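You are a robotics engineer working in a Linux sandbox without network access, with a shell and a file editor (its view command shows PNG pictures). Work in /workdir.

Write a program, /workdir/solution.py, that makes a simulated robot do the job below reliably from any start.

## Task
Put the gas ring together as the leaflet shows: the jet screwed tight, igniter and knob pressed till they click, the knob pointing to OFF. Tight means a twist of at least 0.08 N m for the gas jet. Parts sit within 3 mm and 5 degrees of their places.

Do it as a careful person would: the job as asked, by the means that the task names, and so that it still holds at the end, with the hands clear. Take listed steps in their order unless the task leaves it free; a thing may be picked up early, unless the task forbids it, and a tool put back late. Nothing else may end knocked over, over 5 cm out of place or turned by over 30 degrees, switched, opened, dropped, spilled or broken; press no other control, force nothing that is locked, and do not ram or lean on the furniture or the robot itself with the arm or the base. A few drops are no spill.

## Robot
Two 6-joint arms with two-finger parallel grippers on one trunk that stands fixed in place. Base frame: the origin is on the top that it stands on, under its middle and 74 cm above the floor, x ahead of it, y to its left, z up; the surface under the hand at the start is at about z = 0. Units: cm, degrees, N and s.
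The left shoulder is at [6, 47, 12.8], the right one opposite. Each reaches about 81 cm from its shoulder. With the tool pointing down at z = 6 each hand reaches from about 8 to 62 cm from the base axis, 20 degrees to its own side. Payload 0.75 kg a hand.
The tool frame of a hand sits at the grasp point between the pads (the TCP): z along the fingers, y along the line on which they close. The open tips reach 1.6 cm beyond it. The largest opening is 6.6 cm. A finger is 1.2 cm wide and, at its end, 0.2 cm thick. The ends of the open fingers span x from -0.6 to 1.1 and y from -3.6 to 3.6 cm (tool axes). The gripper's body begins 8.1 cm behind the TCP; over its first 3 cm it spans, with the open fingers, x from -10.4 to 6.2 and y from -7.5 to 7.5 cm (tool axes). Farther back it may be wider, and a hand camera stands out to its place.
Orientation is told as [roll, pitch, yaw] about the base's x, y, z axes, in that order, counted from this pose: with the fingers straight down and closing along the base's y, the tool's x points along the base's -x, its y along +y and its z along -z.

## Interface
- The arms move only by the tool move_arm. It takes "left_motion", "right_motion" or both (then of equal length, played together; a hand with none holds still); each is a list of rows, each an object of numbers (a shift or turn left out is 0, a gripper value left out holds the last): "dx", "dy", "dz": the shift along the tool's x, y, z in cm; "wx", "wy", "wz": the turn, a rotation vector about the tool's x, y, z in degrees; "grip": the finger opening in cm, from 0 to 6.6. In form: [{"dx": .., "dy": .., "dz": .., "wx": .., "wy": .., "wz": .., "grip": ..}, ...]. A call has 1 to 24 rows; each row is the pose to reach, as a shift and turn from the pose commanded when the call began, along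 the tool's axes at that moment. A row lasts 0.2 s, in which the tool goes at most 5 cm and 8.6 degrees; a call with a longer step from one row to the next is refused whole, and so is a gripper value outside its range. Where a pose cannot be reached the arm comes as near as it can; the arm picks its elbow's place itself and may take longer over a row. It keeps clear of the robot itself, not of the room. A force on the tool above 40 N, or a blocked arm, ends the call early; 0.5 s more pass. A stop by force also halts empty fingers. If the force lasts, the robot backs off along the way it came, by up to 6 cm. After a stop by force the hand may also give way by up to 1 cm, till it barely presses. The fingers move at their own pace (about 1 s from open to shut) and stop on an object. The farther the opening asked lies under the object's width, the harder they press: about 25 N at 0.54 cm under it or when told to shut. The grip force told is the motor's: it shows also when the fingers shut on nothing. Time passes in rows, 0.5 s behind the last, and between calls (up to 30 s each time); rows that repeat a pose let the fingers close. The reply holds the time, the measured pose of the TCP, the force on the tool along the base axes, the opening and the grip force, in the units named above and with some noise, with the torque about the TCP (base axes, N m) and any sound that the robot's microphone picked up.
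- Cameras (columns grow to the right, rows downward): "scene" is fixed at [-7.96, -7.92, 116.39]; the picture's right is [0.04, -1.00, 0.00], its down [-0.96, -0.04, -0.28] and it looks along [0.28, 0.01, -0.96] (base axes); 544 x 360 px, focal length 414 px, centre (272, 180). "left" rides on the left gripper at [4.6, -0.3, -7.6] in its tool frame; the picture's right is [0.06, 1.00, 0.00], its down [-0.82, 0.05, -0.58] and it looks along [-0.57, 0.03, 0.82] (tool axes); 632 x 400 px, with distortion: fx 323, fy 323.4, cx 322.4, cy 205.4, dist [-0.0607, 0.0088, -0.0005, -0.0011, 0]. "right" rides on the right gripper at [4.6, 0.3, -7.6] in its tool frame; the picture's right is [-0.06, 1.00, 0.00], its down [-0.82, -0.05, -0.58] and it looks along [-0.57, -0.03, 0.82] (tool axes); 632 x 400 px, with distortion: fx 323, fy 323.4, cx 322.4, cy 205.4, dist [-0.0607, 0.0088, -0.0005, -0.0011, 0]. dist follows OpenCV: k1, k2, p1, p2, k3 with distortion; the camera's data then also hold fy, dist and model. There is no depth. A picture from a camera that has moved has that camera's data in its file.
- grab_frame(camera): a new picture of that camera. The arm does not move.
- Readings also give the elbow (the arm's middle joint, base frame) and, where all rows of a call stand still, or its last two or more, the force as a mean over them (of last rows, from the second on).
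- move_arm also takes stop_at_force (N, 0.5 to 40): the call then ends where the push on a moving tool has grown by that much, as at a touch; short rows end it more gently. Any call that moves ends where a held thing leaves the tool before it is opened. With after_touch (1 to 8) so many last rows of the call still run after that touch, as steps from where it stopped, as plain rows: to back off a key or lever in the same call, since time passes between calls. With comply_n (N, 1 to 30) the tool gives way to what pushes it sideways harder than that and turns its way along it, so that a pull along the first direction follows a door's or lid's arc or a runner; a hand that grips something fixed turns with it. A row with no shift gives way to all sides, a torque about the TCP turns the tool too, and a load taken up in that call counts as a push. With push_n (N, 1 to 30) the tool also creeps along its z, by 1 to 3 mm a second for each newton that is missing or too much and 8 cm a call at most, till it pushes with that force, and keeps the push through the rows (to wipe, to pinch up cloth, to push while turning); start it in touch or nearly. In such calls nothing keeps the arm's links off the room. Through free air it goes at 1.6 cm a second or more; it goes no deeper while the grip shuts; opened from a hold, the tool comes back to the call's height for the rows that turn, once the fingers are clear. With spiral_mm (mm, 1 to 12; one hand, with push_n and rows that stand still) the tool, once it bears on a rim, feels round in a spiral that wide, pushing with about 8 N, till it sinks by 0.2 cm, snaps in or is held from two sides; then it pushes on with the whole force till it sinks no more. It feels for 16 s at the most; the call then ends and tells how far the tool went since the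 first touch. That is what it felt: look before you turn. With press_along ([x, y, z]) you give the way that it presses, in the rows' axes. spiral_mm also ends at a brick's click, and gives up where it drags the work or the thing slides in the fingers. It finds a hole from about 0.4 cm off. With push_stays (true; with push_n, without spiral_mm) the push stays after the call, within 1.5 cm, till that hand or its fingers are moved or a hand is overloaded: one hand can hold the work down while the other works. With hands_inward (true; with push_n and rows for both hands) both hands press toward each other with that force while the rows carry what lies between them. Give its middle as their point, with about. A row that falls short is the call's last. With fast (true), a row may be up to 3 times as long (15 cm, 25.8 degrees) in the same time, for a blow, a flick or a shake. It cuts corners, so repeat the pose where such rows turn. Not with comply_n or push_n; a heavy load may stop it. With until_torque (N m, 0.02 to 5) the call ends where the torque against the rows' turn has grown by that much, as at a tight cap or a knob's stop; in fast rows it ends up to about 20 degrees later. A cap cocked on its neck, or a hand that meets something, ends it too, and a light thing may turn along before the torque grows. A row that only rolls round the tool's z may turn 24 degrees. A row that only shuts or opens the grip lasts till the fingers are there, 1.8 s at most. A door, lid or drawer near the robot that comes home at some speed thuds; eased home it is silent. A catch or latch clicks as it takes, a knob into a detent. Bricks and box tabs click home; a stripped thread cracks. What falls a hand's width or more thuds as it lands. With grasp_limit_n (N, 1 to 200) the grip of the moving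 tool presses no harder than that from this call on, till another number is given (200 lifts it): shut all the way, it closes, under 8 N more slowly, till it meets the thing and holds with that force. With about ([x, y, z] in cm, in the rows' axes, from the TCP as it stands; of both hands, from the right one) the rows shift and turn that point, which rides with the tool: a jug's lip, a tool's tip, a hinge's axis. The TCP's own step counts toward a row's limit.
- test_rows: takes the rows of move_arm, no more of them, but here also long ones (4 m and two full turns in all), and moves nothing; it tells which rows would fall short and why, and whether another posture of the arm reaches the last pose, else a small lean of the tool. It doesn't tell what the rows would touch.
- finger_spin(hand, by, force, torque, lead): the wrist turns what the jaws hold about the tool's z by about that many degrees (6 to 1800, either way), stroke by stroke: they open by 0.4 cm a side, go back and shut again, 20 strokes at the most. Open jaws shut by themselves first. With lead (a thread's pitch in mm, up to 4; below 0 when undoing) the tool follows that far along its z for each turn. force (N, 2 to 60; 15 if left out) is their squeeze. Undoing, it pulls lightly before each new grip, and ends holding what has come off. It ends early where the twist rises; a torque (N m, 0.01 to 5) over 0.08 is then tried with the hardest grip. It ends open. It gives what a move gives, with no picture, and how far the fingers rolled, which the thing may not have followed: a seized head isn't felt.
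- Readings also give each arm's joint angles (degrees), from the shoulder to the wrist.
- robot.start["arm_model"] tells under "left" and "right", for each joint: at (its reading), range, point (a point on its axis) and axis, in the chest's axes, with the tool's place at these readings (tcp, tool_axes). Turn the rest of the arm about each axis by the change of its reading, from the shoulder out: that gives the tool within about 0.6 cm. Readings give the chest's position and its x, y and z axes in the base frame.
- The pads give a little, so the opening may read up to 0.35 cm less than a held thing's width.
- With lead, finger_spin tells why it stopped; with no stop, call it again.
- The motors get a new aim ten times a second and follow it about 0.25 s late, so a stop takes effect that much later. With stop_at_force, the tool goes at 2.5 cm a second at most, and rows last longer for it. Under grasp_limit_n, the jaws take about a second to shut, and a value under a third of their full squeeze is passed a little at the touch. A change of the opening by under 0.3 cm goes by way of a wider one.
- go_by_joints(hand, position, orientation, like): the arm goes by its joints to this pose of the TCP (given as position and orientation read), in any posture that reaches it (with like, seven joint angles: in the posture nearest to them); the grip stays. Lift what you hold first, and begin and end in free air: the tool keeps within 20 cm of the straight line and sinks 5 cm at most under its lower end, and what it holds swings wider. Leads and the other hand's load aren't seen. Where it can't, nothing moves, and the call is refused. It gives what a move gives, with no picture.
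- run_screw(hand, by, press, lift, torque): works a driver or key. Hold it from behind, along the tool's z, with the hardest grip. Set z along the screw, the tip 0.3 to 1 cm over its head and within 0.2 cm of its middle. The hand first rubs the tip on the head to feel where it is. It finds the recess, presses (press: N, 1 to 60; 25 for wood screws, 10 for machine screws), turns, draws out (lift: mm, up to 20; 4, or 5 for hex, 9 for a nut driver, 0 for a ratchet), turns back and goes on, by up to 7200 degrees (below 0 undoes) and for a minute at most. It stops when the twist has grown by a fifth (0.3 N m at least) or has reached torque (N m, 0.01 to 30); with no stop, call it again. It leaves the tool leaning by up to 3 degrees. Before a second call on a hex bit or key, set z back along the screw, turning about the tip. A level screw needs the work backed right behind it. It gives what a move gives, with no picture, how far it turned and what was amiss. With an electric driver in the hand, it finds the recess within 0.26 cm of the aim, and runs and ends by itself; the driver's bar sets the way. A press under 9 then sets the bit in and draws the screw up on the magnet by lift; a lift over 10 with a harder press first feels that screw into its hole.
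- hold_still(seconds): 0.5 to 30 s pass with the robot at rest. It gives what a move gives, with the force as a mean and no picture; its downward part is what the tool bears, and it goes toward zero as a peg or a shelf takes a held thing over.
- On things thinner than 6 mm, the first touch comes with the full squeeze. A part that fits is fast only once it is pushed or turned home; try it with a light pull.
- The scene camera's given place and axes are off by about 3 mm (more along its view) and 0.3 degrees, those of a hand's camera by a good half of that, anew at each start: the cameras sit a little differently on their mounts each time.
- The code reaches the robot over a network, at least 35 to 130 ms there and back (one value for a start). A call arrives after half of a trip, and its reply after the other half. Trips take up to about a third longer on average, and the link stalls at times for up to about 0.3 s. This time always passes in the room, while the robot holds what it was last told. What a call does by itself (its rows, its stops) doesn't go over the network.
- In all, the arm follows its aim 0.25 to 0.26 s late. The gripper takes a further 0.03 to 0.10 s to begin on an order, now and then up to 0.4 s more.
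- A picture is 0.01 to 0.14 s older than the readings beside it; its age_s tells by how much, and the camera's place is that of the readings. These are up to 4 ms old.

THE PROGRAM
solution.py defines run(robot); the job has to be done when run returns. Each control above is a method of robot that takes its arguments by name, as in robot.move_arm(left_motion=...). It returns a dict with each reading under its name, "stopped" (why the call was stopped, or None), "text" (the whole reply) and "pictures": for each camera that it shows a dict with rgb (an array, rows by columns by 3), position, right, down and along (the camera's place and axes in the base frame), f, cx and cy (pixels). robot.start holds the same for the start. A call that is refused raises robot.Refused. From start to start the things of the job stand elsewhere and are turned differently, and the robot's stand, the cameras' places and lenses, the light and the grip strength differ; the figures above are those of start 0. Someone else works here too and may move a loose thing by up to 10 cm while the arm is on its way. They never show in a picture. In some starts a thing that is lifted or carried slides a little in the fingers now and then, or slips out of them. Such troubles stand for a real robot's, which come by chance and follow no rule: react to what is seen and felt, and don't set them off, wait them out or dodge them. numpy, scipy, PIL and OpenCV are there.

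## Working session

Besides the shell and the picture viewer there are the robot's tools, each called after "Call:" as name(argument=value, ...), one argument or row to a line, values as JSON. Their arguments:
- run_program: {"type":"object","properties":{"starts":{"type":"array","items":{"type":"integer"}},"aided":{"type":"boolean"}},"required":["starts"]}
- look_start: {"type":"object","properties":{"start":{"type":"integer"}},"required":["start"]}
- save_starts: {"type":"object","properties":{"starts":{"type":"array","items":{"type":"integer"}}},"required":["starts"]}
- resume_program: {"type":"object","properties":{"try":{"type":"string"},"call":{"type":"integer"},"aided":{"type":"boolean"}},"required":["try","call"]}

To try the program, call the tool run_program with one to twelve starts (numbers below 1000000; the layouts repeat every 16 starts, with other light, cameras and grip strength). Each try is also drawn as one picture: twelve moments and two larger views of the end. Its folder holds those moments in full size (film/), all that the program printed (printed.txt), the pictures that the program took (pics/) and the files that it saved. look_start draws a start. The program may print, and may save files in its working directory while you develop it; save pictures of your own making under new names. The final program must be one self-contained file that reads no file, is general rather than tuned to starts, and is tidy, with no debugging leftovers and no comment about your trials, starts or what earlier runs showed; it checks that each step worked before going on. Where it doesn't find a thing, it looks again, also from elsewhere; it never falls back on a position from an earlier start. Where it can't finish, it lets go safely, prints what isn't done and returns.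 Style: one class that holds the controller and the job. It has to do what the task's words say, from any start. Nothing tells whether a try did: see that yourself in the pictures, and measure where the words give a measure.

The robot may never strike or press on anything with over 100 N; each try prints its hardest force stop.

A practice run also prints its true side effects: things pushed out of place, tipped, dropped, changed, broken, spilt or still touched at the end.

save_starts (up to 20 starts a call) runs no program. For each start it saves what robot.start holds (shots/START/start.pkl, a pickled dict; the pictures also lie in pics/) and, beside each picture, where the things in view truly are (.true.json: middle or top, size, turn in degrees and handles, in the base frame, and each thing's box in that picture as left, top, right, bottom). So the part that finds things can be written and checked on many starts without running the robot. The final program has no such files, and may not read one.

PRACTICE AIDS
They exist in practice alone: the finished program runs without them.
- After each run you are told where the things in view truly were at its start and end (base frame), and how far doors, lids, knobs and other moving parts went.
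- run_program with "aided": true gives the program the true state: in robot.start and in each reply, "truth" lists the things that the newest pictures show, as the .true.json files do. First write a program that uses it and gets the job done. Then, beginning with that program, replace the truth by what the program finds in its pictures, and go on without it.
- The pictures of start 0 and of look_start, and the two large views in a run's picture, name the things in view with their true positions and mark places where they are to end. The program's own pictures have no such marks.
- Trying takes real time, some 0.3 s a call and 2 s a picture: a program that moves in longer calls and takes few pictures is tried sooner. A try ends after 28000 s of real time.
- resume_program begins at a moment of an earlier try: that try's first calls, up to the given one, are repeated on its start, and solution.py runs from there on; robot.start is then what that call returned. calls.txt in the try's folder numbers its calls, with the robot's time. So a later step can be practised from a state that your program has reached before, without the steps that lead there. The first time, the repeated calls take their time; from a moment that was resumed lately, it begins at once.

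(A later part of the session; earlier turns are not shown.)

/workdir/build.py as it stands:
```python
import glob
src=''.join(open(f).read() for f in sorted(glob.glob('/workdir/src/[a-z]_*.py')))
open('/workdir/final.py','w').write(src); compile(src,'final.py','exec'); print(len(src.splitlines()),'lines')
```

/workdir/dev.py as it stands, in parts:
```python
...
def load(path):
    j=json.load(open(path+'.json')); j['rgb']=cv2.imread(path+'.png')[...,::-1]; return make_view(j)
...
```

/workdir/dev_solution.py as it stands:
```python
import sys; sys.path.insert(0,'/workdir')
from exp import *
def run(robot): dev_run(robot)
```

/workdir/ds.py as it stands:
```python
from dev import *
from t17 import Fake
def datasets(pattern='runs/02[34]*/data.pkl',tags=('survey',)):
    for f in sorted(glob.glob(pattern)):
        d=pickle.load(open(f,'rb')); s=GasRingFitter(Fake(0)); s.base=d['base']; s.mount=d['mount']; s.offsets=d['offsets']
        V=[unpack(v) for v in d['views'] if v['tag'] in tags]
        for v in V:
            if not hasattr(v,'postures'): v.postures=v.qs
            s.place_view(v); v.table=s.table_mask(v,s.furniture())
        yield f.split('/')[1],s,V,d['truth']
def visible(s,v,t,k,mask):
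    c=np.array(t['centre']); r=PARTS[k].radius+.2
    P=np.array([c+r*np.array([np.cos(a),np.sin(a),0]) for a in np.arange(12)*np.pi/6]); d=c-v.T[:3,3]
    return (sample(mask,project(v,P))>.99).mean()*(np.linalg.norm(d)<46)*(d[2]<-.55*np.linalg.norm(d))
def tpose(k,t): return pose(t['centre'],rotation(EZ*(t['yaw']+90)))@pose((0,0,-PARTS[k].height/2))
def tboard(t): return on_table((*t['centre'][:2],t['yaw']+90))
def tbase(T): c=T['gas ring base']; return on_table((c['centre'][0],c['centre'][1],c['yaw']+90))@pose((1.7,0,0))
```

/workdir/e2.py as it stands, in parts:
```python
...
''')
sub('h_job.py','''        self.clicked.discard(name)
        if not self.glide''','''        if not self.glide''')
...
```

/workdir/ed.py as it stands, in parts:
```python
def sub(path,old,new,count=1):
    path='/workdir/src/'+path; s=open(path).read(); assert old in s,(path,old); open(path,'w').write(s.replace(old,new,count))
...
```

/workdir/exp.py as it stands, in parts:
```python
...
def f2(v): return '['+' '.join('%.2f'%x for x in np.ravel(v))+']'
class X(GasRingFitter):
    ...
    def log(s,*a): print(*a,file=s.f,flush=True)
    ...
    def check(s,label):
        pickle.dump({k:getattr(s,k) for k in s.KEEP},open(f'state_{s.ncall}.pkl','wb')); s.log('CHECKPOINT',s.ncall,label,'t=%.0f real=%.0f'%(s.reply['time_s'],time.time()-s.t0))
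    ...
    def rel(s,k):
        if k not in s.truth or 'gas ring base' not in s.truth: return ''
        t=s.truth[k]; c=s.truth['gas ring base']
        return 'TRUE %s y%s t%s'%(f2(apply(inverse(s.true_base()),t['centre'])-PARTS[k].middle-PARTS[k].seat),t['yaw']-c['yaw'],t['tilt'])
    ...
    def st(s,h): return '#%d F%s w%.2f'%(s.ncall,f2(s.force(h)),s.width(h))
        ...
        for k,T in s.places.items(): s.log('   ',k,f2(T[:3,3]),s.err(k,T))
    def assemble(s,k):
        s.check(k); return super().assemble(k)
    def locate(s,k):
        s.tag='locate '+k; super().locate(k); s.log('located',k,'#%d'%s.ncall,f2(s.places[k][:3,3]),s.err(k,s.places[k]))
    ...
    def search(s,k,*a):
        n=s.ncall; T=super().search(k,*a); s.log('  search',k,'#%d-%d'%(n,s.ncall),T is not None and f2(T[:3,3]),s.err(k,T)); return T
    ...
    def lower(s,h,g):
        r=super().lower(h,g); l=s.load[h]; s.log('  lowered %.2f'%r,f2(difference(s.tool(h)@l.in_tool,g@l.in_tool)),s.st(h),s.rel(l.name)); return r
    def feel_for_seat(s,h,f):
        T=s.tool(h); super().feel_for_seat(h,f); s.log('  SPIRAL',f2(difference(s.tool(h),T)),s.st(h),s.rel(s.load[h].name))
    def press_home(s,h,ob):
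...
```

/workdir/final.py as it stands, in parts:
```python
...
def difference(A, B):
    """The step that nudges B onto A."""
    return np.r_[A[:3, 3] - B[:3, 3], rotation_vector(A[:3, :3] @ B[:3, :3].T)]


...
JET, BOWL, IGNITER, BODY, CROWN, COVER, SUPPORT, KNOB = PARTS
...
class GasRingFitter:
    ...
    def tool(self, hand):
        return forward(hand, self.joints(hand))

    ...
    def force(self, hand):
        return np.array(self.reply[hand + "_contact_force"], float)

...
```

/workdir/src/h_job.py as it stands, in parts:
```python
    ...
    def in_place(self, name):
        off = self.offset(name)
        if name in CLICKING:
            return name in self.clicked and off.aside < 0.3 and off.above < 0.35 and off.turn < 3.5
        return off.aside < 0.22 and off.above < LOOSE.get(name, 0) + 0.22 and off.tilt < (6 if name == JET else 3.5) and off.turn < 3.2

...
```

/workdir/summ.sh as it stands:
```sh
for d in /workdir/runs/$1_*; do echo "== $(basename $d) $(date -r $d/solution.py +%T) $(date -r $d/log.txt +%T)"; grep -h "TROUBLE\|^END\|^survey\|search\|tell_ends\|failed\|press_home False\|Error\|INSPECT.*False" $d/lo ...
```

```bash
cd /workdir; python - <<'E'
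s=open('exp.py').read()
s=s.replace('''    def assemble(s,k):
        s.check(k); return super().assemble(k)
''','''    START=int(re.search(r'start(\\d+)',os.getcwd()+'start0').group(1)); HOOK=json.load(open('/workdir/hooks.json')).get(str(START),'')
    def assemble(s,k):
        s.check(k); r=super().assemble(k)
        if s.HOOK=='pop '+k: s.HOOK=''; s.log('HOOK unclick igniter'); s.clicked.discard(IGNITER); s.fitted.discard(IGNITER)
        return r
    def relax(s,h,*a):
        known=s.command_known[h]; T=s.tool(h); F=s.force(h); super().relax(h,*a)
        if s.load[h] and (not known or a and a[0]): s.log('  RELAX',known,a,f2(difference(s.tool(h),T)),'F',f2(F),'->',s.st(h))
    def release(s,h):
        k=s.load[h].name; T=s.tool(h); super().release(h); d=difference(s.tool(h),T); s.log('  released',k,f2(d),'y%.2f'%(d[:3]@T[:3,1]))
''')
s=s.replace('''s.st(h),s.rel(l.name)); return r
    def feel''','''s.st(h),s.rel(l.name))
        return max(r,0.7) if s.HOOK=='spiral' and l.name in (BOWL,BODY,CROWN,COVER,SUPPORT) else r
    def feel''')
open('exp.py','w').write(s)
E
echo '{"264":"spiral","266":"spiral","268":"spiral","265":"pop flame crown","267":"pop burner cover","269":"pop burner body","270":"pop burner cover"}' > hooks.json
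python -c "import exp; print(exp.X.START, repr(exp.X.HOOK))"; python build.py; cp final.py final_052.py; cp dev_solution.py solution.py
```

```text
0 ''
2206 lines
```

Call:
run_program(
  starts=[264,265,266,267,268,269,270,271],
)

```text
start 264: the program ran to its end; ended at 694 s after 407 calls; force stops 0; side effects: none; picture: runs/052_start264/film.png
truly, at the start (base frame, cm): gas ring base middle [28.3, -6.3, 3.8], turned -92.0 degrees; drip bowl middle [38.8, -46.9, 1.9], turned -108.0 degrees; burner body middle [20.8, -49.1, 2.7], turned -143.0 degrees; flame crown middle [24.2, -31.4, 1.7], turned 24.0 degrees; burner cover middle [14.1, -25.3, 1.4], turned 18.0 degrees; pan support middle [36.9, 30.1, 2.9], turned 22.0 degrees; gas jet middle [32.8, 10.2, 0.9], turned -135.0 degrees; control knob middle [10.9, 14.4, 1.2], turned 71.0 degrees; blue board middle [29.7, 24.6, 1.0], turned -90.0 degrees; blue board middle [28.8, -38.0, 0.5], turned -87.0 degrees
truly, at the end (base frame, cm): gas ring base middle [28.2, -6.3, 3.8], turned -92.0 degrees; drip bowl middle [29.9, -6.4, 5.5], turned -91.0 degrees; burner body middle [29.9, -6.3, 6.3], turned -87.0 degrees; flame crown middle [29.9, -6.2, 8.1], turned 48.0 degrees; burner cover middle [29.9, -6.3, 8.8], turned -73.0 degrees; pan support middle [30.0, -6.3, 8.4], turned -2.0 degrees; igniter middle [26.3, -6.2, 6.4], turned 22.0 degrees; control knob middle [17.5, -5.8, 7.4], turned -93.0 degrees; blue board middle [28.8, -38.0, 0.5], turned -87.0 degrees; blue board middle [29.7, 24.6, 1.0], turned -90.0 degrees; leaflet middle [56.4, -4.8, 13.3], turned -90.0 degrees
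The gas ring is put together.

start 265: the program ran to its end; ended at 750 s after 529 calls; force stops 0; side effects: none; picture: runs/052_start265/film.png
truly, at the start (base frame, cm): gas ring base middle [35.0, -6.0, 3.8], turned -90.0 degrees; drip bowl middle [45.1, -46.2, 1.9], turned 130.0 degrees; burner body middle [25.4, -26.9, 2.7], turned 12.0 degrees; flame crown middle [9.6, -14.6, 0.7], turned 157.0 degrees; burner cover middle [20.5, -40.8, 0.9], turned 11.0 degrees; pan support middle [43.6, 26.2, 3.4], turned -16.0 degrees; gas jet middle [20.5, 16.8, 1.9], turned 140.0 degrees; igniter middle [22.4, 38.7, 1.7], turned 76.0 degrees; control knob middle [25.6, 34.8, 2.2], turned 53.0 degrees; blue board middle [37.2, -35.9, 0.5], turned -77.0 degrees; blue board middle [36.8, 24.6, 1.0], turned -100.0 degrees; leaflet middle [60.5, -6.0, 13.3], turned -90.0 degrees
truly, at the end (base frame, cm): gas ring base middle [35.0, -6.0, 3.8], turned -90.0 degrees; drip bowl middle [36.7, -6.0, 5.5], turned -89.0 degrees; flame crown middle [36.7, -5.9, 8.1], turned 139.0 degrees; burner cover middle [36.7, -5.9, 8.8], turned 6.0 degrees; pan support middle [36.6, -5.9, 8.4], turned -90.0 degrees; control knob middle [24.2, -6.0, 7.4], turned -90.0 degrees; blue board middle [37.2, -35.9, 0.5], turned -77.0 degrees; blue board middle [36.9, 24.6, 1.0], turned -100.0 degrees; leaflet middle [60.5, -6.0, 13.3], turned -90.0 degrees
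The gas ring is put together.

start 266: the program ran to its end; ended at 668 s after 436 calls; force stops 0; side effects: none; picture: runs/052_start266/film.png
truly, at the start (base frame, cm): gas ring base middle [35.0, 4.0, 3.8], turned -90.0 degrees; drip bowl middle [32.5, -19.0, 1.9], turned 115.0 degrees; burner body middle [12.9, -25.9, 1.7], turned -110.0 degrees; flame crown middle [17.8, -15.1, 1.2], turned 168.0 degrees; burner cover middle [24.1, -41.0, 1.7], turned 100.0 degrees; pan support middle [39.4, 31.2, 3.4], turned -94.0 degrees; control knob middle [20.8, 43.7, 2.2], turned 178.0 degrees; blue board middle [35.0, 32.5, 1.0], turned -94.0 degrees; blue board middle [33.8, -26.5, 0.5], turned -78.0 degrees; leaflet middle [60.7, 0.1, 13.3], turned -89.0 degrees
truly, at the end (base frame, cm): gas ring base middle [35.0, 4.1, 3.8], turned -90.0 degrees; drip bowl middle [36.6, 4.1, 5.5], turned -89.0 degrees; burner body middle [36.7, 4.1, 6.3], turned -106.0 degrees; flame crown middle [36.6, 4.1, 8.1], turned 116.0 degrees; burner cover middle [36.6, 4.0, 8.8], turned 69.0 degrees; pan support middle [36.6, 4.1, 8.4], turned -90.0 degrees; igniter middle [33.0, 4.1, 6.4], turned 158.0 degrees; control knob middle [24.2, 4.0, 7.4], turned -90.0 degrees; blue board middle [35.0, 32.5, 1.0], turned -94.0 degrees; blue board middle [33.8, -26.5, 0.5], turned -78.0 degrees
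The gas ring is put together.

start 267: the program ran to its end; ended at 756 s after 523 calls; force stops 0; side effects: none; picture: runs/052_start267/film.png
truly, at the start (base frame, cm): gas ring base middle [33.7, -6.4, 3.8], turned -92.0 degrees; drip bowl middle [37.6, -30.0, 1.9], turned 99.0 degrees; burner body middle [30.9, -53.1, 1.7], turned -87.0 degrees; flame crown middle [19.9, -31.5, 1.6], turned 122.0 degrees; burner cover middle [22.5, -52.5, 0.9], turned -81.0 degrees; pan support middle [40.1, 26.2, 3.4], turned -99.0 degrees; control knob middle [25.2, 36.4, 2.2], turned 178.0 degrees; blue board middle [35.8, -35.9, 0.5], turned -83.0 degrees; blue board middle [35.8, 27.9, 1.0], turned -99.0 degrees; leaflet middle [60.5, -6.0, 13.3], turned -90.0 degrees
truly, at the end (base frame, cm): gas ring base middle [33.7, -6.4, 3.8], turned -92.0 degrees; drip bowl middle [35.3, -6.4, 5.5], turned -92.0 degrees; flame crown middle [35.4, -6.5, 8.1], turned -148.0 degrees; burner cover middle [35.4, -6.6, 8.8], turned 23.0 degrees; pan support middle [35.4, -6.4, 8.4], turned -92.0 degrees; igniter middle [31.7, -6.3, 6.4], turned -75.0 degrees; control knob middle [22.9, -6.0, 7.4], turned -92.0 degrees; blue board middle [35.8, -35.9, 0.5], turned -83.0 degrees; blue board middle [35.8, 27.9, 1.0], turned -99.0 degrees
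The gas ring is put together.

start 268: the program ran to its end; ended at 730 s after 464 calls; force stops 0; side effects: none; picture: runs/052_start268/film.png
truly, at the start (base frame, cm): gas ring base middle [35.0, -1.0, 3.8], turned -90.0 degrees; drip bowl middle [39.6, -23.1, 1.9], turned -172.0 degrees; burner body middle [17.7, -29.0, 1.7], turned 60.0 degrees; flame crown middle [13.8, -14.2, 0.7], turned 19.0 degrees; burner cover middle [17.8, -38.3, 0.7], turned 21.0 degrees; pan support middle [36.0, 27.5, 3.4], turned 177.0 degrees; control knob middle [25.0, 47.9, 1.2], turned -119.0 degrees; blue board middle [36.4, -29.6, 0.5], turned -81.0 degrees; blue board middle [33.8, 31.1, 1.0], turned -94.0 degrees; leaflet middle [61.5, -0.6, 13.3], turned -91.0 degrees
truly, at the end (base frame, cm): gas ring base middle [35.0, -1.1, 3.8], turned -90.0 degrees; drip bowl middle [36.7, -1.1, 5.5], turned -91.0 degrees; burner body middle [36.7, -1.2, 6.3], turned 46.0 degrees; flame crown middle [36.6, -1.1, 8.1], turned 21.0 degrees; burner cover middle [36.6, -1.1, 8.8], turned 170.0 degrees; pan support middle [36.7, -1.1, 8.4], turned 180.0 degrees; igniter middle [33.0, -1.1, 6.4], turned -32.0 degrees; control knob middle [24.2, -1.1, 7.4], turned -90.0 degrees; blue board middle [33.8, 31.1, 1.0], turned -94.0 degrees; blue board middle [36.4, -29.6, 0.5], turned -81.0 degrees
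The gas ring is put together.

start 269: the program ran to its end; ended at 650 s after 471 calls; force stops 0; side effects: none; picture: runs/052_start269/film.png
truly, at the start (base frame, cm): gas ring base middle [35.0, 9.0, 3.8], turned -90.0 degrees; drip bowl middle [45.2, -24.7, 1.9], turned -160.0 degrees; burner body middle [16.4, -21.5, 1.7], turned -100.0 degrees; flame crown middle [30.9, -32.6, 1.7], turned 114.0 degrees; burner cover middle [20.8, -7.4, 0.7], turned 176.0 degrees; pan support middle [40.9, 40.0, 3.4], turned -105.0 degrees; gas jet middle [15.6, 35.2, 0.9], turned 129.0 degrees; igniter middle [38.5, 26.2, 1.7], turned 139.0 degrees; control knob middle [22.4, 38.7, 2.2], turned -28.0 degrees; blue board middle [36.8, 42.1, 1.0], turned -105.0 degrees; blue board middle [36.5, -20.5, 0.5], turned -78.0 degrees; leaflet middle [60.5, 9.0, 13.3], turned -90.0 degrees
truly, at the end (base frame, cm): gas ring base middle [35.0, 9.0, 3.8], turned -90.0 degrees; drip bowl middle [36.7, 9.0, 5.5], turned -90.0 degrees; burner body middle [36.7, 9.1, 6.3], turned 56.0 degrees; flame crown middle [36.7, 9.1, 8.1], turned 24.0 degrees; burner cover middle [36.8, 9.1, 8.8], turned -80.0 degrees; pan support middle [36.7, 9.0, 8.4], turned -180.0 degrees; igniter middle [33.0, 9.0, 6.4], turned -26.0 degrees; control knob middle [24.2, 9.0, 7.4], turned -90.0 degrees; blue board middle [36.8, 42.1, 1.0], turned -105.0 degrees; blue board middle [36.5, -20.5, 0.5], turned -78.0 degrees; leaflet middle [60.5, 9.0, 13.3], turned -90.0 degrees
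The gas ring is put together.

start 270: the program ran to its end; ended at 754 s after 553 calls; force stops 0; side effects: none; picture: runs/052_start270/film.png
truly, at the start (base frame, cm): gas ring base middle [35.0, -5.8, 3.8], turned -92.0 degrees; drip bowl middle [48.5, -41.4, 1.9], turned 72.0 degrees; burner body middle [30.4, -28.8, 2.7], turned -75.0 degrees; flame crown middle [19.4, -35.7, 1.6], turned -128.0 degrees; burner cover middle [31.9, -47.0, 1.7], turned -63.0 degrees; pan support middle [41.5, 28.0, 2.9], turned -7.0 degrees; gas jet middle [39.9, 12.0, 1.9], turned 36.0 degrees; control knob middle [17.9, 37.7, 1.2], turned 41.0 degrees; blue board middle [35.5, -36.3, 0.5], turned -75.0 degrees; blue board middle [33.8, 24.4, 1.0], turned -106.0 degrees; leaflet middle [61.5, -5.5, 13.3], turned -92.0 degrees
truly, at the end (base frame, cm): gas ring base middle [35.0, -5.9, 3.8], turned -92.0 degrees; drip bowl middle [36.6, -6.0, 5.5], turned -92.0 degrees; flame crown middle [36.8, -6.0, 8.1], turned 156.0 degrees; burner cover middle [36.8, -5.9, 8.8], turned -4.0 degrees; pan support middle [36.7, -6.0, 8.4], turned -92.0 degrees; igniter middle [33.0, -5.8, 6.4], turned -88.0 degrees; control knob middle [24.2, -5.5, 7.4], turned -92.0 degrees; blue board middle [35.5, -36.3, 0.5], turned -75.0 degrees; blue board middle [33.8, 24.4, 1.0], turned -106.0 degrees
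The gas ring is put together.

start 271: the program ran to its end; ended at 620 s after 427 calls; force stops 0; side effects: none; picture: runs/052_start271/film.png
truly, at the start (base frame, cm): gas ring base middle [33.8, 8.3, 3.8], turned -91.0 degrees; drip bowl middle [51.5, -28.3, 1.9], turned -38.0 degrees; burner body middle [17.8, -17.0, 1.7], turned -7.0 degrees; flame crown middle [29.8, -10.8, 1.7], turned 118.0 degrees; burner cover middle [24.6, -36.2, 1.7], turned -127.0 degrees; pan support middle [38.5, 36.2, 3.4], turned -99.0 degrees; gas jet middle [21.5, 28.6, 1.9], turned 129.0 degrees; igniter middle [22.9, 54.4, 0.5], turned 171.0 degrees; control knob middle [15.7, 27.2, 1.2], turned 167.0 degrees; blue board middle [34.2, 37.9, 1.0], turned -99.0 degrees; blue board middle [36.6, -22.3, 0.5], turned -81.0 degrees; leaflet middle [61.2, 9.7, 13.3], turned -88.0 degrees
truly, at the end (base frame, cm): gas ring base middle [33.8, 8.4, 3.8], turned -90.0 degrees; drip bowl middle [35.5, 8.4, 5.5], turned -91.0 degrees; flame crown middle [35.5, 8.4, 8.1], turned 146.0 degrees; burner cover middle [35.5, 8.4, 8.8], turned 52.0 degrees; pan support middle [35.4, 8.4, 8.4], turned 180.0 degrees; igniter middle [31.8, 8.4, 6.4], turned 35.0 degrees; control knob middle [23.0, 8.5, 7.4], turned -90.0 degrees; blue board middle [34.2, 37.9, 1.0], turned -99.0 degrees; blue board middle [36.6, -22.3, 0.5], turned -81.0 degrees; leaflet middle [61.2, 9.7, 13.3], turned -88.0 degrees
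The gas ring is put together.
```

```bash
cd /workdir; bash summ.sh 052; for d in runs/052_*; do echo "== $d"; grep -h "RELAX\|HOOK\|pop" $d/log.txt | cut -c1-140; grep -h "released" $d/log.txt | awk '{printf "%s ",$NF} END{print ""}'; done
```

```text
== 052_start264 05:39:47 06:01:37
survey: wall-base 64.7 boards 2 missing []
INSPECT igniter #219 q0.71 SEEN [0.09 -0.03 0.38] y-149.7 t2.0  False
END t=694 real=1309 calls 407 cpu=76 mem=270 8
63:t=112 150:t=288 190:t=352 224:t=408 258:t=472 291:t=522 327:t=575 367:t=635 
288F 288F 288F 266T 7T 1T 15F 15F g33
== 052_start265 05:39:45 06:00:57
survey: wall-base 65.5 boards 2 missing []
!! TROUBLE in try_part #268 the burner body does not show between the fingers
!! TROUBLE in withdraw #269 the burner body slipped out of the fingers
INSPECT igniter #338 q0.67 SEEN [-0.10 0.04 0.18] y-14.8 t0.5  False
INSPECT igniter #338 q0.68 SEEN [-0.12 0.05 0.20] y-14.8 t0.5  False
INSPECT igniter #367 q0.79 SEEN [0.18 -0.01 0.81] y-15.2 t0.5  False
INSPECT igniter #372 q0.54 SEEN [-0.02 -0.06 0.66] y-15.3 t2.7  False
!! TROUBLE in try_part #386 the burner cover slipped out of the fingers
  examine failed burner cover #391 2 [35.53 -18.37 5.67] 
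  examine failed burner cover #395 2 [36.82 -11.48 7.53] 
  search burner cover #395-397 [31.81 -32.09 1.03] 
  examine failed control knob #471 2 [25.07 34.65 1.10] 
!! TROUBLE in try_part #487 the control knob slipped out of the fingers
  examine failed control knob #492 2 [24.90 18.25 1.00] 
END t=750 real=1271 calls 529 cpu=111 mem=313 8
73:t=126 172:t=308 214:t=354 249:t=400 305:t=466 334:t=496 372:t=539 428:t=608 467:t=662 
288F 288F 288F 233T 3T 3T 15F 15F g24
== 052_start266 05:39:27 06:01:10
survey: wall-base 64.1 boards 2 missing []
INSPECT drip bowl #198 q0.64 SEEN [-0.14 -0.21 -0.02] y-0.5 t1.9  False
INSPECT control knob #404 q0.78 SEEN [0.40 4.89 -0.06] y-89.6 t0.6  False
END t=668 real=1301 calls 436 cpu=82 mem=272 8
60:t=100 154:t=260 202:t=331 234:t=366 283:t=442 314:t=492 345:t=542 380:t=594 
288F 288F 288F 223T 5T 3T 14F 15F g33
== 052_start267 05:39:28 06:00:56
survey: wall-base 64.2 boards 2 missing []
  press_home False #108 F[0.60 -0.90 6.90] w1.54
INSPECT igniter #404 q0.68 SEEN [-0.05 0.02 0.14] y-105.6 t0.3  False
INSPECT igniter #404 q0.67 SEEN [-0.05 0.02 0.14] y-105.7 t0.3  False
INSPECT igniter #436 q0.83 SEEN [0.07 -0.09 0.38] y-104.9 t1.4  False
END t=756 real=1287 calls 523 cpu=87 mem=261 8
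74:t=147 199:t=348 237:t=394 275:t=444 326:t=500 361:t=541 400:t=584 441:t=635 475:t=682 
288F 288F 288F 201T 2T 24F 1T 23T 2T 15F 15F g24
== 052_start268 05:39:44 06:02:18
survey: wall-base 63.7 boards 2 missing []
END t=730 real=1352 calls 464 cpu=79 mem=276 8
72:t=134 174:t=306 229:t=382 257:t=419 301:t=487 340:t=546 377:t=609 419:t=678 
288F 288F 288F 227T 10T 2T 15F 15F g33
== 052_start269 05:39:47 05:58:02
survey: wall-base 63.7 boards 2 missing []
INSPECT igniter #299 q0.72 SEEN [-0.27 -0.03 0.24] y15.0 t3.1  False
INSPECT igniter #299 q0.70 SEEN [-0.30 -0.03 0.28] y14.9 t3.5  False
INSPECT burner cover #398 q0.57 SEEN [0.05 -0.04 0.22] y105.2 t0.7  False
END t=650 real=1093 calls 471 cpu=79 mem=284 8
69:t=131 161:t=284 209:t=337 239:t=366 293:t=438 324:t=481 365:t=528 402:t=574 432:t=605 
288F 288F 288F 230T 14T 3T 15F 15F g29
== 052_start270 05:39:27 06:02:13
survey: wall-base 63.5 boards 2 missing []
!! TROUBLE in try_part #187 the drip bowl slipped out of the fingers
INSPECT igniter #386 q0.74 SEEN [0.03 -0.01 0.05] y-0.1 t1.3  False
INSPECT igniter #386 q0.72 SEEN [0.03 -0.02 0.05] y-0.0 t1.7  False
  press_home False #435 F[-4.70 -6.80 16.30] w0.85
  examine failed control knob #507 2 [17.46 37.79 -0.17] 
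  examine failed control knob #511 2 [17.50 37.73 0.03] 
END t=754 real=1365 calls 553 cpu=96 mem=306 8
77:t=140 174:t=303 236:t=373 267:t=406 302:t=447 341:t=488 382:t=526 461:t=607 502:t=670 
288F 288F 288F 235T 17T 2T 15F 15F g28
== 052_start271 05:39:26 05:56:15
survey: wall-base 64.3 boards 2 missing []
INSPECT drip bowl #191 q0.51 SEEN [0.17 0.29 -0.05] y0.6 t0.6  False
END t=620 real=1008 calls 427 cpu=78 mem=286 8
70:t=135 148:t=272 196:t=336 237:t=397 274:t=445 316:t=493 357:t=536 388:t=575 
288F 288F 288F 221T 7T 3T 15F 15F g33
== runs/052_start264
  RELAX False () [-0.01 -0.02 0.01 -0.05 0.08 0.11] F [4.30 1.60 4.10] -> #181 F[-1.50 -2.70 -1.10] w3.93
  RELAX False () [-0.01 -0.01 0.02 -0.00 0.00 0.00] F [-4.20 -12.30 8.80] -> #253 F[-1.70 -2.70 0.60] w5.83
  RELAX False () [-0.00 -0.01 0.01 0.01 -0.00 0.10] F [4.00 5.70 5.30] -> #286 F[0.20 -0.20 -0.80] w5.81
  RELAX False () [0.02 -0.01 0.01 0.01 0.00 0.10] F [-1.40 -9.10 2.90] -> #322 F[-0.40 -2.10 -2.40] w5.88
  RELAX False () [0.00 -0.01 0.01 -0.01 -0.10 -0.00] F [-1.30 -4.00 0.10] -> #362 F[-2.40 2.30 -4.90] w4.62
  RELAX True (0.2,) [0.00 -0.00 0.00 -0.00 -0.10 -0.00] F [0.10 1.70 13.10] -> #395 F[0.50 -1.50 3.50] w1.29
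y0.13 y-0.01 y-0.07 y0.01 y0.03 y0.14 y-0.17 y-0.07 
== runs/052_start265
HOOK unclick igniter
    #349 t=518.0 ['heard: pop']
  RELAX True (0.2,) [0.00 0.00 0.00 0.00 0.00 0.00] F [1.30 2.90 4.80] -> #364 F[-0.20 -0.60 3.90] w0.89
  RELAX True (0.2,) [0.00 0.00 0.00 0.00 0.00 0.00] F [1.60 -7.50 0.00] -> #516 F[0.40 1.40 -0.30] w1.30
y0.04 y-0.05 y-0.01 y-0.04 y-0.03 y-0.09 y-0.06 y-0.00 y0.12 
== runs/052_start266
  RELAX False () [-0.03 -0.04 -0.00 -0.14 0.02 -0.12] F [-2.50 -5.80 4.90] -> #193 F[-1.60 -1.80 -0.60] w3.94
  RELAX True (0.2,) [0.01 0.01 0.02 0.00 0.00 0.00] F [-4.20 3.00 16.50] -> #231 F[-2.40 2.70 1.90] w0.84
  RELAX False () [0.00 0.02 0.00 -0.00 0.13 0.05] F [2.90 -2.40 2.70] -> #278 F[-0.30 -1.70 -1.80] w5.86
  RELAX False () [-0.00 0.02 0.01 -0.14 -0.03 -0.02] F [-1.80 -5.80 4.20] -> #309 F[-0.40 -2.40 -0.90] w5.86
  RELAX False () [0.01 -0.00 0.00 0.00 -0.00 0.00] F [3.40 6.90 5.70] -> #340 F[0.70 0.20 -1.00] w5.88
  RELAX False () [0.00 -0.00 0.00 -0.00 -0.10 -0.00] F [10.60 -8.30 -5.60] -> #375 F[-1.10 1.70 -5.50] w4.67
y0.07 y-0.03 y0.07 y0.04 y0.02 y0.04 y-0.10 y0.00 y0.17 
== runs/052_start267
HOOK unclick igniter
    #415 t=608.1 ['heard: pop']
  RELAX True (0.2,) [-0.00 -0.00 -0.01 0.10 -0.00 0.02] F [0.80 0.80 12.20] -> #433 F[1.50 1.30 4.30] w0.88
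  RELAX True (0.2,) [0.00 0.00 0.00 0.00 0.00 0.00] F [1.40 -6.10 4.00] -> #509 F[1.20 -1.90 3.50] w1.27
y0.03 y-0.03 y-0.02 y0.01 y0.22 y0.06 y0.06 y-0.03 y-0.14 
== runs/052_start268
  RELAX False () [-0.01 0.00 -0.00 -0.00 0.00 -0.00] F [3.40 0.70 10.00] -> #220 F[-1.10 -2.40 -2.40] w3.87
  RELAX True (0.2,) [0.00 0.00 0.00 0.00 0.00 0.00] F [0.00 0.10 9.70] -> #254 F[0.40 0.60 3.40] w0.87
  RELAX False () [0.01 0.00 0.00 0.07 0.07 0.02] F [-2.00 4.00 -0.30] -> #296 F[-0.70 -1.10 -1.10] w5.90
  RELAX False () [0.00 0.01 0.00 -0.00 0.00 0.00] F [0.70 -2.70 0.50] -> #335 F[-1.70 -1.40 -0.80] w5.82
  RELAX False () [0.00 0.01 0.00 -0.00 0.00 0.00] F [-2.60 -8.30 7.50] -> #372 F[-0.80 -0.20 -0.50] w5.88
  RELAX False () [0.02 -0.01 0.05 -0.00 -0.20 -0.10] F [5.80 -4.50 7.70] -> #414 F[-2.20 3.70 -6.90] w4.63
  RELAX True (0.2,) [-0.00 -0.00 0.01 -0.10 -0.10 0.00] F [-0.30 -0.50 8.50] -> #452 F[-0.50 -0.10 -0.40] w1.29
y0.08 y-0.08 y0.08 y0.10 y-0.04 y-0.06 y-0.09 y-0.02 
== runs/052_start269
  RELAX True (0.2,) [-0.00 -0.02 -0.00 -0.01 -0.21 0.02] F [-2.00 1.50 14.00] -> #236 F[-1.10 -0.10 4.20] w0.83
  RELAX False () [-0.00 0.05 0.00 0.07 -0.07 0.10] F [-0.30 -3.00 6.40] -> #288 F[0.00 -2.00 -1.60] w5.84
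HOOK unclick igniter
    #308 t=463.6 ['heard: pop']
  RELAX True (0.2,) [0.00 -0.01 -0.01 0.00 0.00 0.00] F [-0.20 -1.00 11.30] -> #321 F[-0.50 1.30 0.80] w0.83
  RELAX True (0.2,) [-0.01 -0.02 -0.01 0.00 -0.10 -0.09] F [1.20 0.10 8.00] -> #459 F[-1.70 3.30 3.80] w1.34
y-0.06 y-0.00 y-0.13 y-0.02 y0.12 y0.00 y-0.07 y0.14 y-0.19 
== runs/052_start270
  RELAX True (0.2,) [-0.00 0.00 0.00 0.02 -0.10 -0.00] F [2.40 2.50 3.50] -> #264 F[0.80 -0.10 6.80] w0.86
HOOK unclick igniter
    #400 t=553.2 ['heard: pop']
  RELAX False () [0.03 0.02 0.11 0.01 0.10 0.00] F [1.60 2.70 -2.60] -> #437 F[-0.10 0.50 0.20] w0.85
  RELAX True (0.2,) [0.00 0.00 0.00 0.00 0.00 0.00] F [1.70 3.50 4.80] -> #458 F[-0.50 -0.70 -0.60] w0.85
  RELAX True (0.2,) [0.00 0.00 0.00 0.00 0.00 0.00] F [-1.60 1.00 12.30] -> #540 F[-0.70 1.70 0.50] w1.33
y0.01 y0.13 y-0.00 y0.04 y0.03 y0.04 y0.02 y0.23 y-0.04 
== runs/052_start271
  RELAX True (0.2,) [-0.00 0.01 -0.00 -0.06 0.00 -0.08] F [0.80 -2.30 4.10] -> #234 F[1.90 -0.40 0.10] w0.84
  RELAX True (0.2,) [-0.00 0.00 0.01 -0.10 -0.00 -0.00] F [2.30 -1.70 11.90] -> #415 F[1.80 -0.90 1.70] w1.30
y-0.02 y-0.08 y-0.23 y0.10 y-0.17 y-0.07 y-0.18 y0.09 
```

```bash
cd /workdir; cat rv.py; grep -n -B2 -A8 "examine failed control knob" runs/052_start270/log.txt runs/052_start265/log.txt | cut -c1-190 | sed 's/runs.052_start//' | head -60; grep -h "control knob \[" runs/052_start270/log.txt runs/052_start265/log.txt | head
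```

```text
from dev import *
from t17 import Fake
from ds import tpose,tbase
_D={}
def data(run):
    if run not in _D: _D[run]=pickle.load(open(glob.glob(f'/workdir/runs/{run}/data.pkl')[0],'rb'))
    return _D[run]
def at(run,call):
    """controller and view as they were at that call"""
    d=data(run); p=next(v for v in d['views'] if v['call']==call); s=GasRingFitter(Fake(0)); s.mount=d['mount']; s.offsets=d['offsets']
    v=unpack(p); st=pickle.loads(v.state); s.base=st['base']; s.places=st['places']; s.fitted=st['fitted']; s.boards=st['boards']
    s.load={h:l and Record(name=l[0],in_tool=l[1],hold=Record(pad=l[2],width=l[3])) for h,l in st['load'].items()}
    s.joints=lambda h: v.postures[h]
    for k in s.fitted:
        if k in s.places: s.places[k]=s.levelled(k)
    return s,v
def things(s,v):
    out=[(BASE,s.base)]+[(PARTS[k].solids,T) for k,T in s.places.items() if s.over_base(T)]
    l=s.load[v.hand]
    return out+([(PARTS[l.name].solids,v.tool@l.in_tool)] if l else [])
def raw(v,gamma=.7): return (255*(v.rgb[...,::-1]/255)**gamma).astype(np.uint8)
def sheet(ims,out,cols=2):
    while len(ims)%cols: ims.append(np.zeros_like(ims[0]))
    cv2.imwrite(out,np.vstack([np.hstack(ims[i:i+cols]) for i in range(0,len(ims),cols)]))
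270/log.txt-222-INSPECT pan support #502 q0.74 SEEN [0.01 -0.00 0.04] y0.4 t0.2  True
270/log.txt-223-CHECKPOINT 502 control knob t=670 real=1230
270/log.txt:224:  examine failed control knob #507 2 [17.46 37.79 -0.17] 
270/log.txt:225:  examine failed control knob #511 2 [17.50 37.73 0.03] 
270/log.txt-226-located control knob #515 [21.46 45.41 0.09] 
270/log.txt-227-approach control knob left tilt 15 cost 0.8 pad [0.35 1.05] goal [24.45 -5.26 6.20] T0 real=1271
270/log.txt-228-  down q0.66  miss [0.01 -0.04 0.01 -0.14 -0.01 -0.28] #521 F[0.80 -0.40 3.50] w3.19
270/log.txt-229-  load q0.83 s0.97 [0.08 0.00 0.03 0.14 0.19 -0.10]  #524 F[0.30 -0.10 -2.60] w1.34
270/log.txt-230-  load q0.81 s0.97 [-0.00 0.00 0.00 1.21 0.11 -5.17]  #527 F[-0.40 -2.00 0.50] w1.33
270/log.txt-231-     base [-0.01 0.00 -0.08 -0.09 -0.12 -0.11]
270/log.txt-232-      SEEN [-0.19 -0.36 3.68] y5.4 t0.2 
270/log.txt-233-  load q0.83 s0.98 [0.00 0.00 -0.00 0.05 -0.01 -0.11]  #533 F[0.90 -5.80 0.40] w1.33
--
265/log.txt-217-INSPECT pan support #467 q0.70 SEEN [-0.02 0.07 0.04] y-0.1 t0.3  True
265/log.txt-218-CHECKPOINT 467 control knob t=662 real=1131
265/log.txt:219:  examine failed control knob #471 2 [25.07 34.65 1.10] 
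265/log.txt-220-located control knob #475 [27.75 28.43 1.04] 
265/log.txt-221-approach control knob left tilt 0 cost 3.2 pad [0.35 1.05] goal [23.86 -6.33 6.20] T0 real=1149
265/log.txt-222-  down q0.62  miss [0.04 -0.00 -0.03 0.09 -0.16 -0.12] #483 F[0.80 -1.70 -0.40] w3.18
265/log.txt-223-  load q0.75 s0.90 [-0.07 0.00 0.02 -0.30 -0.05 6.00]  #486 F[-0.30 -0.60 -2.10] w1.30
265/log.txt-224-    #487 t=691.3 ['stopped in row 14 (left hand): the held thing left the tool; the commanded pose is now the measured one']
265/log.txt-225-!! TROUBLE in try_part #487 the control knob slipped out of the fingers
265/log.txt:226:  examine failed control knob #492 2 [24.90 18.25 1.00] 
265/log.txt-227-located control knob #496 [24.77 22.88 1.03] 
265/log.txt-228-approach control knob left tilt 15 cost 1.0 pad [0.35 1.05] goal [23.86 -6.33 6.20] T0 real=1189
265/log.txt-229-  down q0.75  miss [0.02 -0.01 -0.01 0.12 0.11 0.07] #501 F[0.30 -0.40 5.80] w3.18
265/log.txt-230-  load q0.81 s0.97 [-0.03 0.00 -0.01 0.87 0.00 -3.73]  #504 F[0.70 0.10 -2.10] w1.30
265/log.txt-231-  load q0.81 s0.96 [-0.01 0.00 0.01 0.90 -0.06 -2.95]  #507 F[-0.50 2.60 -0.20] w1.30
265/log.txt-232-     base [-0.03 -0.02 -0.01 -0.18 -0.03 -0.15]
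265/log.txt-233-      SEEN [0.01 -0.09 3.66] y3.1 t0.2 
265/log.txt-234-  load q0.81 s0.96 [0.00 0.00 -0.00 0.08 0.01 -0.09]  #509 F[0.40 -6.30 0.20] w1.30
    control knob [17.46 37.79 -0.17] 
  released control knob [-0.04 0.02 3.32 0.04 0.20 0.04] y-0.04
    control knob [25.07 34.65 1.10] 
  released control knob [-0.01 -0.10 3.34 -0.01 0.05 -0.10] y0.12
```

```bash
cd /workdir; python - <<'E'
from ed import sub
sub('h_job.py','return name in self.clicked and off.aside < 0.3 and off.above < 0.35 and off.turn < 3.5','return name in self.clicked and off.aside < 0.5 and off.turn < 3.5')
E
cat src/a_geom.py | sed -n 16,280p
```

```text
def unit(v):
    v = np.asarray(v, float)
    return v / np.maximum(np.linalg.norm(v, axis=-1, keepdims=True), 1e-12)


def pose(position=(0, 0, 0), axes=None):
    T = np.eye(4)
    T[:3, 3] = position
    if axes is not None:
        T[:3, :3] = axes
    return T


def rotation(vector):
    """Matrix of a rotation vector given in degrees."""
    return cv2.Rodrigues(np.radians(np.asarray(vector, float)))[0]


def rotation_vector(R):
    return Rotation.from_matrix(R[:3, :3]).as_rotvec(degrees=True)


def turned(axis, degrees):
    return pose(axes=rotation(np.asarray(axis) * degrees))


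def on_table(place):
    """The pose of something that stands on the table at (x, y, turn)."""
    return pose((place[0], place[1], 0), rotation(place[2] * EZ))


def inverse(T):
    return pose(-T[:3, :3].T @ T[:3, 3], T[:3, :3].T)


def apply(T, points):
    return np.asarray(points, float) @ T[:3, :3].T + T[:3, 3]


def shifted(T, shift):
    return pose(T[:3, 3] + shift, T[:3, :3])


def nudged(T, step):
    """T shifted by step[:3] and turned about its own origin by step[3:], both along the outer axes."""
    return pose(T[:3, 3] + step[:3], rotation(step[3:]) @ T[:3, :3])


def difference(A, B):
    """The step that nudges B onto A."""
    return np.r_[A[:3, 3] - B[:3, 3], rotation_vector(A[:3, :3] @ B[:3, :3].T)]


def swing(a, b):
    """Smallest rotation that takes the direction a to b."""
    cross = np.cross(unit(a), unit(b))
    if np.linalg.norm(cross) < 1e-9:
        return np.eye(3) if np.dot(a, b) > 0 else rotation(180 * EX)
    return rotation(unit(cross) * angle_between(a, b))


def angle_between(a, b):
    return float(np.degrees(np.arccos(np.clip(unit(a) @ unit(b), -1, 1))))


def wrap(degrees, period=360):
    return (degrees + period / 2) % period - period / 2


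def heading(v):
    return float(np.degrees(np.arctan2(v[1], v[0])))


def tool_axes(roll_pitch_yaw):
    return Rotation.from_euler("xyz", roll_pitch_yaw, degrees=True).as_matrix() @ TOOL_DOWN


# ---------------------------------------------------------------- cameras


def make_view(picture):
    """A picture with its lens and its pose T (x right, y down, z along the view)."""
    axes = np.array([picture["right"], picture["down"], picture["along"]], float).T
    u, _, vt = np.linalg.svd(axes)
    lens = np.array([[picture["f"], 0, picture["cx"]], [0, picture.get("fy", picture["f"]), picture["cy"]], [0, 0, 1.0]])
    rgb = np.asarray(picture["rgb"])[..., :3].astype(np.float32)
    return Record(T=pose(picture["position"], u @ vt), lens=lens, rgb=rgb, free=np.ones(rgb.shape[:2], np.float32),
                  dist=np.array(picture.get("dist", np.zeros(5)), float), slopes={})


def to_pixels(view, points):
    """Pixels of points given in the camera's frame; points far outside the view are sent off the picture."""
    z = np.maximum(points[..., 2], 1e-3)
    x, y = points[..., 0] / z, points[..., 1] / z
    k1, k2, p1, p2, k3 = view.dist
    r2 = np.minimum(x * x + y * y, 3.0)
    radial = 1 + r2 * (k1 + r2 * (k2 + r2 * k3))
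    x, y = x * radial + 2 * p1 * x * y + p2 * (r2 + 2 * x * x), y * radial + p1 * (r2 + 2 * y * y) + 2 * p2 * x * y
    uv = np.stack([view.lens[0, 0] * x + view.lens[0, 2], view.lens[1, 1] * y + view.lens[1, 2]], -1)
    return np.where(((points[..., 2] > 0.5) & (r2 < 3.0))[..., None], uv, -1e4)


def project(view, points):
    return to_pixels(view, apply(inverse(view.T), points))


def camera_rays(view, pixels):
    flat = cv2.undistortPoints(np.asarray(pixels, float).reshape(-1, 1, 2), view.lens, view.dist)[:, 0]
    return unit(np.c_[flat, np.ones(len(flat))])


def on_level(view, pixels, z):
    """Where the rays through these pixels meet the level z."""
    rays = camera_rays(view, pixels) @ view.T[:3, :3].T
    return view.T[:3, 3] + rays * ((z - view.T[2, 3]) / np.minimum(rays[:, 2], -1e-3))[:, None]


def sample(image, pixels):
    """Bilinear values at pixels (any shape, last axis u, v); zero off the picture."""
    pixels = np.asarray(pixels, np.float32)
    flat = pixels.reshape(-1, 2)
    count = len(flat)
    width = min(max(count, 1), 4096)
    padded = np.zeros((max(-(-count // width), 1) * width, 2), np.float32)
    padded[:count] = flat
    values = cv2.remap(image, padded.reshape(-1, width, 2), None, cv2.INTER_LINEAR)
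    return values.reshape(len(padded), -1)[:count].reshape(pixels.shape[:-1] + image.shape[2:])


# ---------------------------------------------------------------- solids


def lathe(colour, profile, at=(0, 0), rims=None, outlined=True):
    """Solid of revolution about a vertical axis; profile runs from the bottom round the outside to the top.
    rims lists the profile's corners that make edges worth matching (all, if left out)."""
    profile = np.array(profile, float)
    rims = [i for i in (range(len(profile)) if rims is None else rims) if profile[i, 0] > 0]
    at, (radius, top), bottom = np.array([at[0], at[1], 0.0]), profile.max(0), profile[:, 1].min()
    return Record(colour=colour, profile=profile, at=at, rims=rims, outlined=outlined, faces=None,
                  low=at + (-radius, -radius, bottom), high=at + (radius, radius, top))


def block(colour, corners, lines=()):
    """Convex solid round these corners; lines are its edges worth matching."""
    corners = np.array(corners, float)
    planes = np.unique(ConvexHull(corners).equations.round(7), axis=0)
    return Record(colour=colour, profile=None, corners=corners, faces=(planes[:, :3], -planes[:, 3]),
                  lines=np.array(lines, float).reshape(-1, 2, 3), low=corners.min(0), high=corners.max(0))


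def prism(colour, outline, low, high, T=np.eye(4)):
    """Block over a convex outline, with all its edges, at the pose T."""
    lines = loop(outline, low) + loop(outline, high) + [((*p, low), (*p, high)) for p in outline]
    return block(colour, apply(T, upright(outline, low, high)), apply(T, lines))


def upright(outline, low, high):
    return [(x, y, z) for z in (low, high) for x, y in outline]


def loop(outline, z):
    return [((*a, z), (*b, z)) for a, b in zip(outline, outline[1:] + outline[:1])]


def rectangle(x0, x1, y0, y1):
    return [(x0, y0), (x1, y0), (x1, y1), (x0, y1)]


def circle(radius, z, count=16):
    angles = np.linspace(0, 2 * np.pi, count, endpoint=False)
    return np.c_[radius * np.cos(angles), radius * np.sin(angles), np.full(count, z)]


def cast(solids, origin, rays):
    """Distance to the first surface along each ray, and the number of the solid met (-1 for none)."""
    nearest, which = np.full(len(rays), np.inf), np.full(len(rays), -1)
    with np.errstate(all="ignore"):
        for number, solid in enumerate(solids):
            if solid.faces is not None:
                normals, offsets = solid.faces
                speed = rays @ normals.T
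                t = (offsets - normals @ origin) / speed
                enter, leave = np.where(speed < 0, t, -np.inf).max(1), np.where(speed > 0, t, np.inf).min(1)
                t = np.where((enter < leave) & (enter > 0), enter, np.inf)
            else:
                (r0, z0), (r1, z1) = solid.profile.T, np.roll(solid.profile, -1, 0).T
                z1 = np.where(np.abs(z1 - z0) < 1e-3, z0 + 1e-3, z1)
                slope, o = (r1 - r0) / (z1 - z0), origin - solid.at
                start, growth = r0 + slope * (o[2] - z0), rays[:, 2:] * slope
                a = np.sum(rays[:, :2] ** 2, 1)[:, None] - growth ** 2
                b = (rays[:, :2] @ o[:2])[:, None] - start * growth
                root = np.sqrt(b * b - a * (o[:2] @ o[:2] - start ** 2))
                t = np.stack([(-b - root) / a, (-b + root) / a])
                share = (o[2] + t * rays[:, 2:] - z0) / (z1 - z0)
                t = np.where((share >= 0) & (share <= 1) & (t > 0) & (r0 + r1 > 0), t, np.inf).min((0, 2))
            which = np.where(t < nearest, number, which)
            nearest = np.minimum(t, nearest)
    return nearest, which


def first_hit(things, eye, rays):
    """Distance along each ray to the first of these things (solids, pose)."""
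    return np.min([np.full(len(rays), np.inf), *(cast(solids, apply(inverse(T), eye), rays @ T[:3, :3])[0] for solids, T in things)], 0)


def edge_candidates(solids, eye, spacing):
    """Points and directions along all creases and outlines of the solids, as seen from eye."""
    points, tangents, lines = [], [], []
    for solid in solids:
        if solid.faces is not None:
            lines += list(solid.lines)
            continue
        for r, z in solid.profile[solid.rims]:
            rim = circle(r, z, int(np.clip(2 * np.pi * r / spacing, 12, 90)))
            points.append(solid.at + rim)
            tangents.append(np.cross(EZ, rim) / r)
        o = eye - solid.at
        for (r0, z0), (r1, z1) in zip(solid.profile, np.roll(solid.profile, -1, 0)):
            if solid.outlined and z1 - z0 > 0.25 and r0 + r1 > 0:
                cosine = (r0 + (r1 - r0) / (z1 - z0) * (o[2] - z0)) / max(np.hypot(o[0], o[1]), 1e-6)
                if abs(cosine) < 1:
                    for a in np.arctan2(o[1], o[0]) + np.array([1, -1]) * np.arccos(cosine):
                        way = np.array([np.cos(a), np.sin(a), 0])
                        lines.append((solid.at + r0 * way + z0 * EZ, solid.at + r1 * way + z1 * EZ))
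    for a, b in lines:
        count = int(np.clip(np.linalg.norm(b - a) / spacing, 1, 30))
        points.append(a + np.outer((np.arange(count) + 0.5) / count, b - a))
        tangents.append(np.tile(unit(b - a), (count, 1)))
    return np.vstack(points), np.vstack(tangents)


def visible_edges(solids, view, in_camera, spacing=4.0, hiders=()):
    """Edge points of a thing (pose in_camera) that the view shows, with the picture's normal at each and the
    colours on its two sides ("" for a background that is not black). hiders are (solids, pose in the camera) of other things."""
    back = inverse(in_camera)
    eye = back[:3, 3]
    pixel = max(np.linalg.norm(eye), 6.0) / view.lens[0, 0]
    points, tangents = edge_candidates(solids, eye, spacing * pixel)
    uv = to_pixels(view, apply(in_camera, points))
    along = to_pixels(view, apply(in_camera, points + 0.01 * tangents)) - uv
    keep = (sample(view.free, uv) > 0.99) & (np.linalg.norm(along, axis=1) > 0.002 / pixel)
    points, uv, along = points[keep], uv[keep], unit(along[keep])
    normals = np.c_[along[:, 1], -along[:, 0]]
    if not len(points):
        return Record(points=points, normals=normals, behind=np.array([], str), ahead=np.array([], str), open=np.zeros(0, bool))
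    rays = camera_rays(view, np.vstack([uv + step * normals for step in (-0.15, 0.15, -1.2, 1.2)]))
    depth, which = (v.reshape(4, -1) for v in cast(solids, eye, rays @ back[:3, :3].T))
    distance = np.linalg.norm(points - eye, axis=1)
    keep = depth[:2].min(0) > distance - 0.25 - 4 * pixel
    keep &= np.abs(depth[:2] - distance).min(0) < 0.35 + 4 * pixel
    colours, backdrop = np.array([solid.colour for solid in solids] + [""], object)[which[2:]], np.full((2, len(points)), np.inf)
    for other, where in hiders:
        frame = inverse(where)
        far, met = (v.reshape(2, -1) for v in cast(other, frame[:3, 3], rays[2 * len(points):] @ frame[:3, :3].T))
        keep &= far.min(0) > distance
        shows = (which[2:] < 0) & (far < backdrop)
        colours[shows] = np.array(["black" if solid.colour == "black" else "" for solid in other], object)[met[shows]]
        backdrop = np.minimum(far, backdrop)
    with np.errstate(invalid="ignore"):
        step = ~(np.abs(depth[0] - depth[1]) < 0.3)
    return Record(points=points[keep], normals=normals[keep], behind=colours[0, keep], ahead=colours[1, keep],
                  open=step[keep])
```

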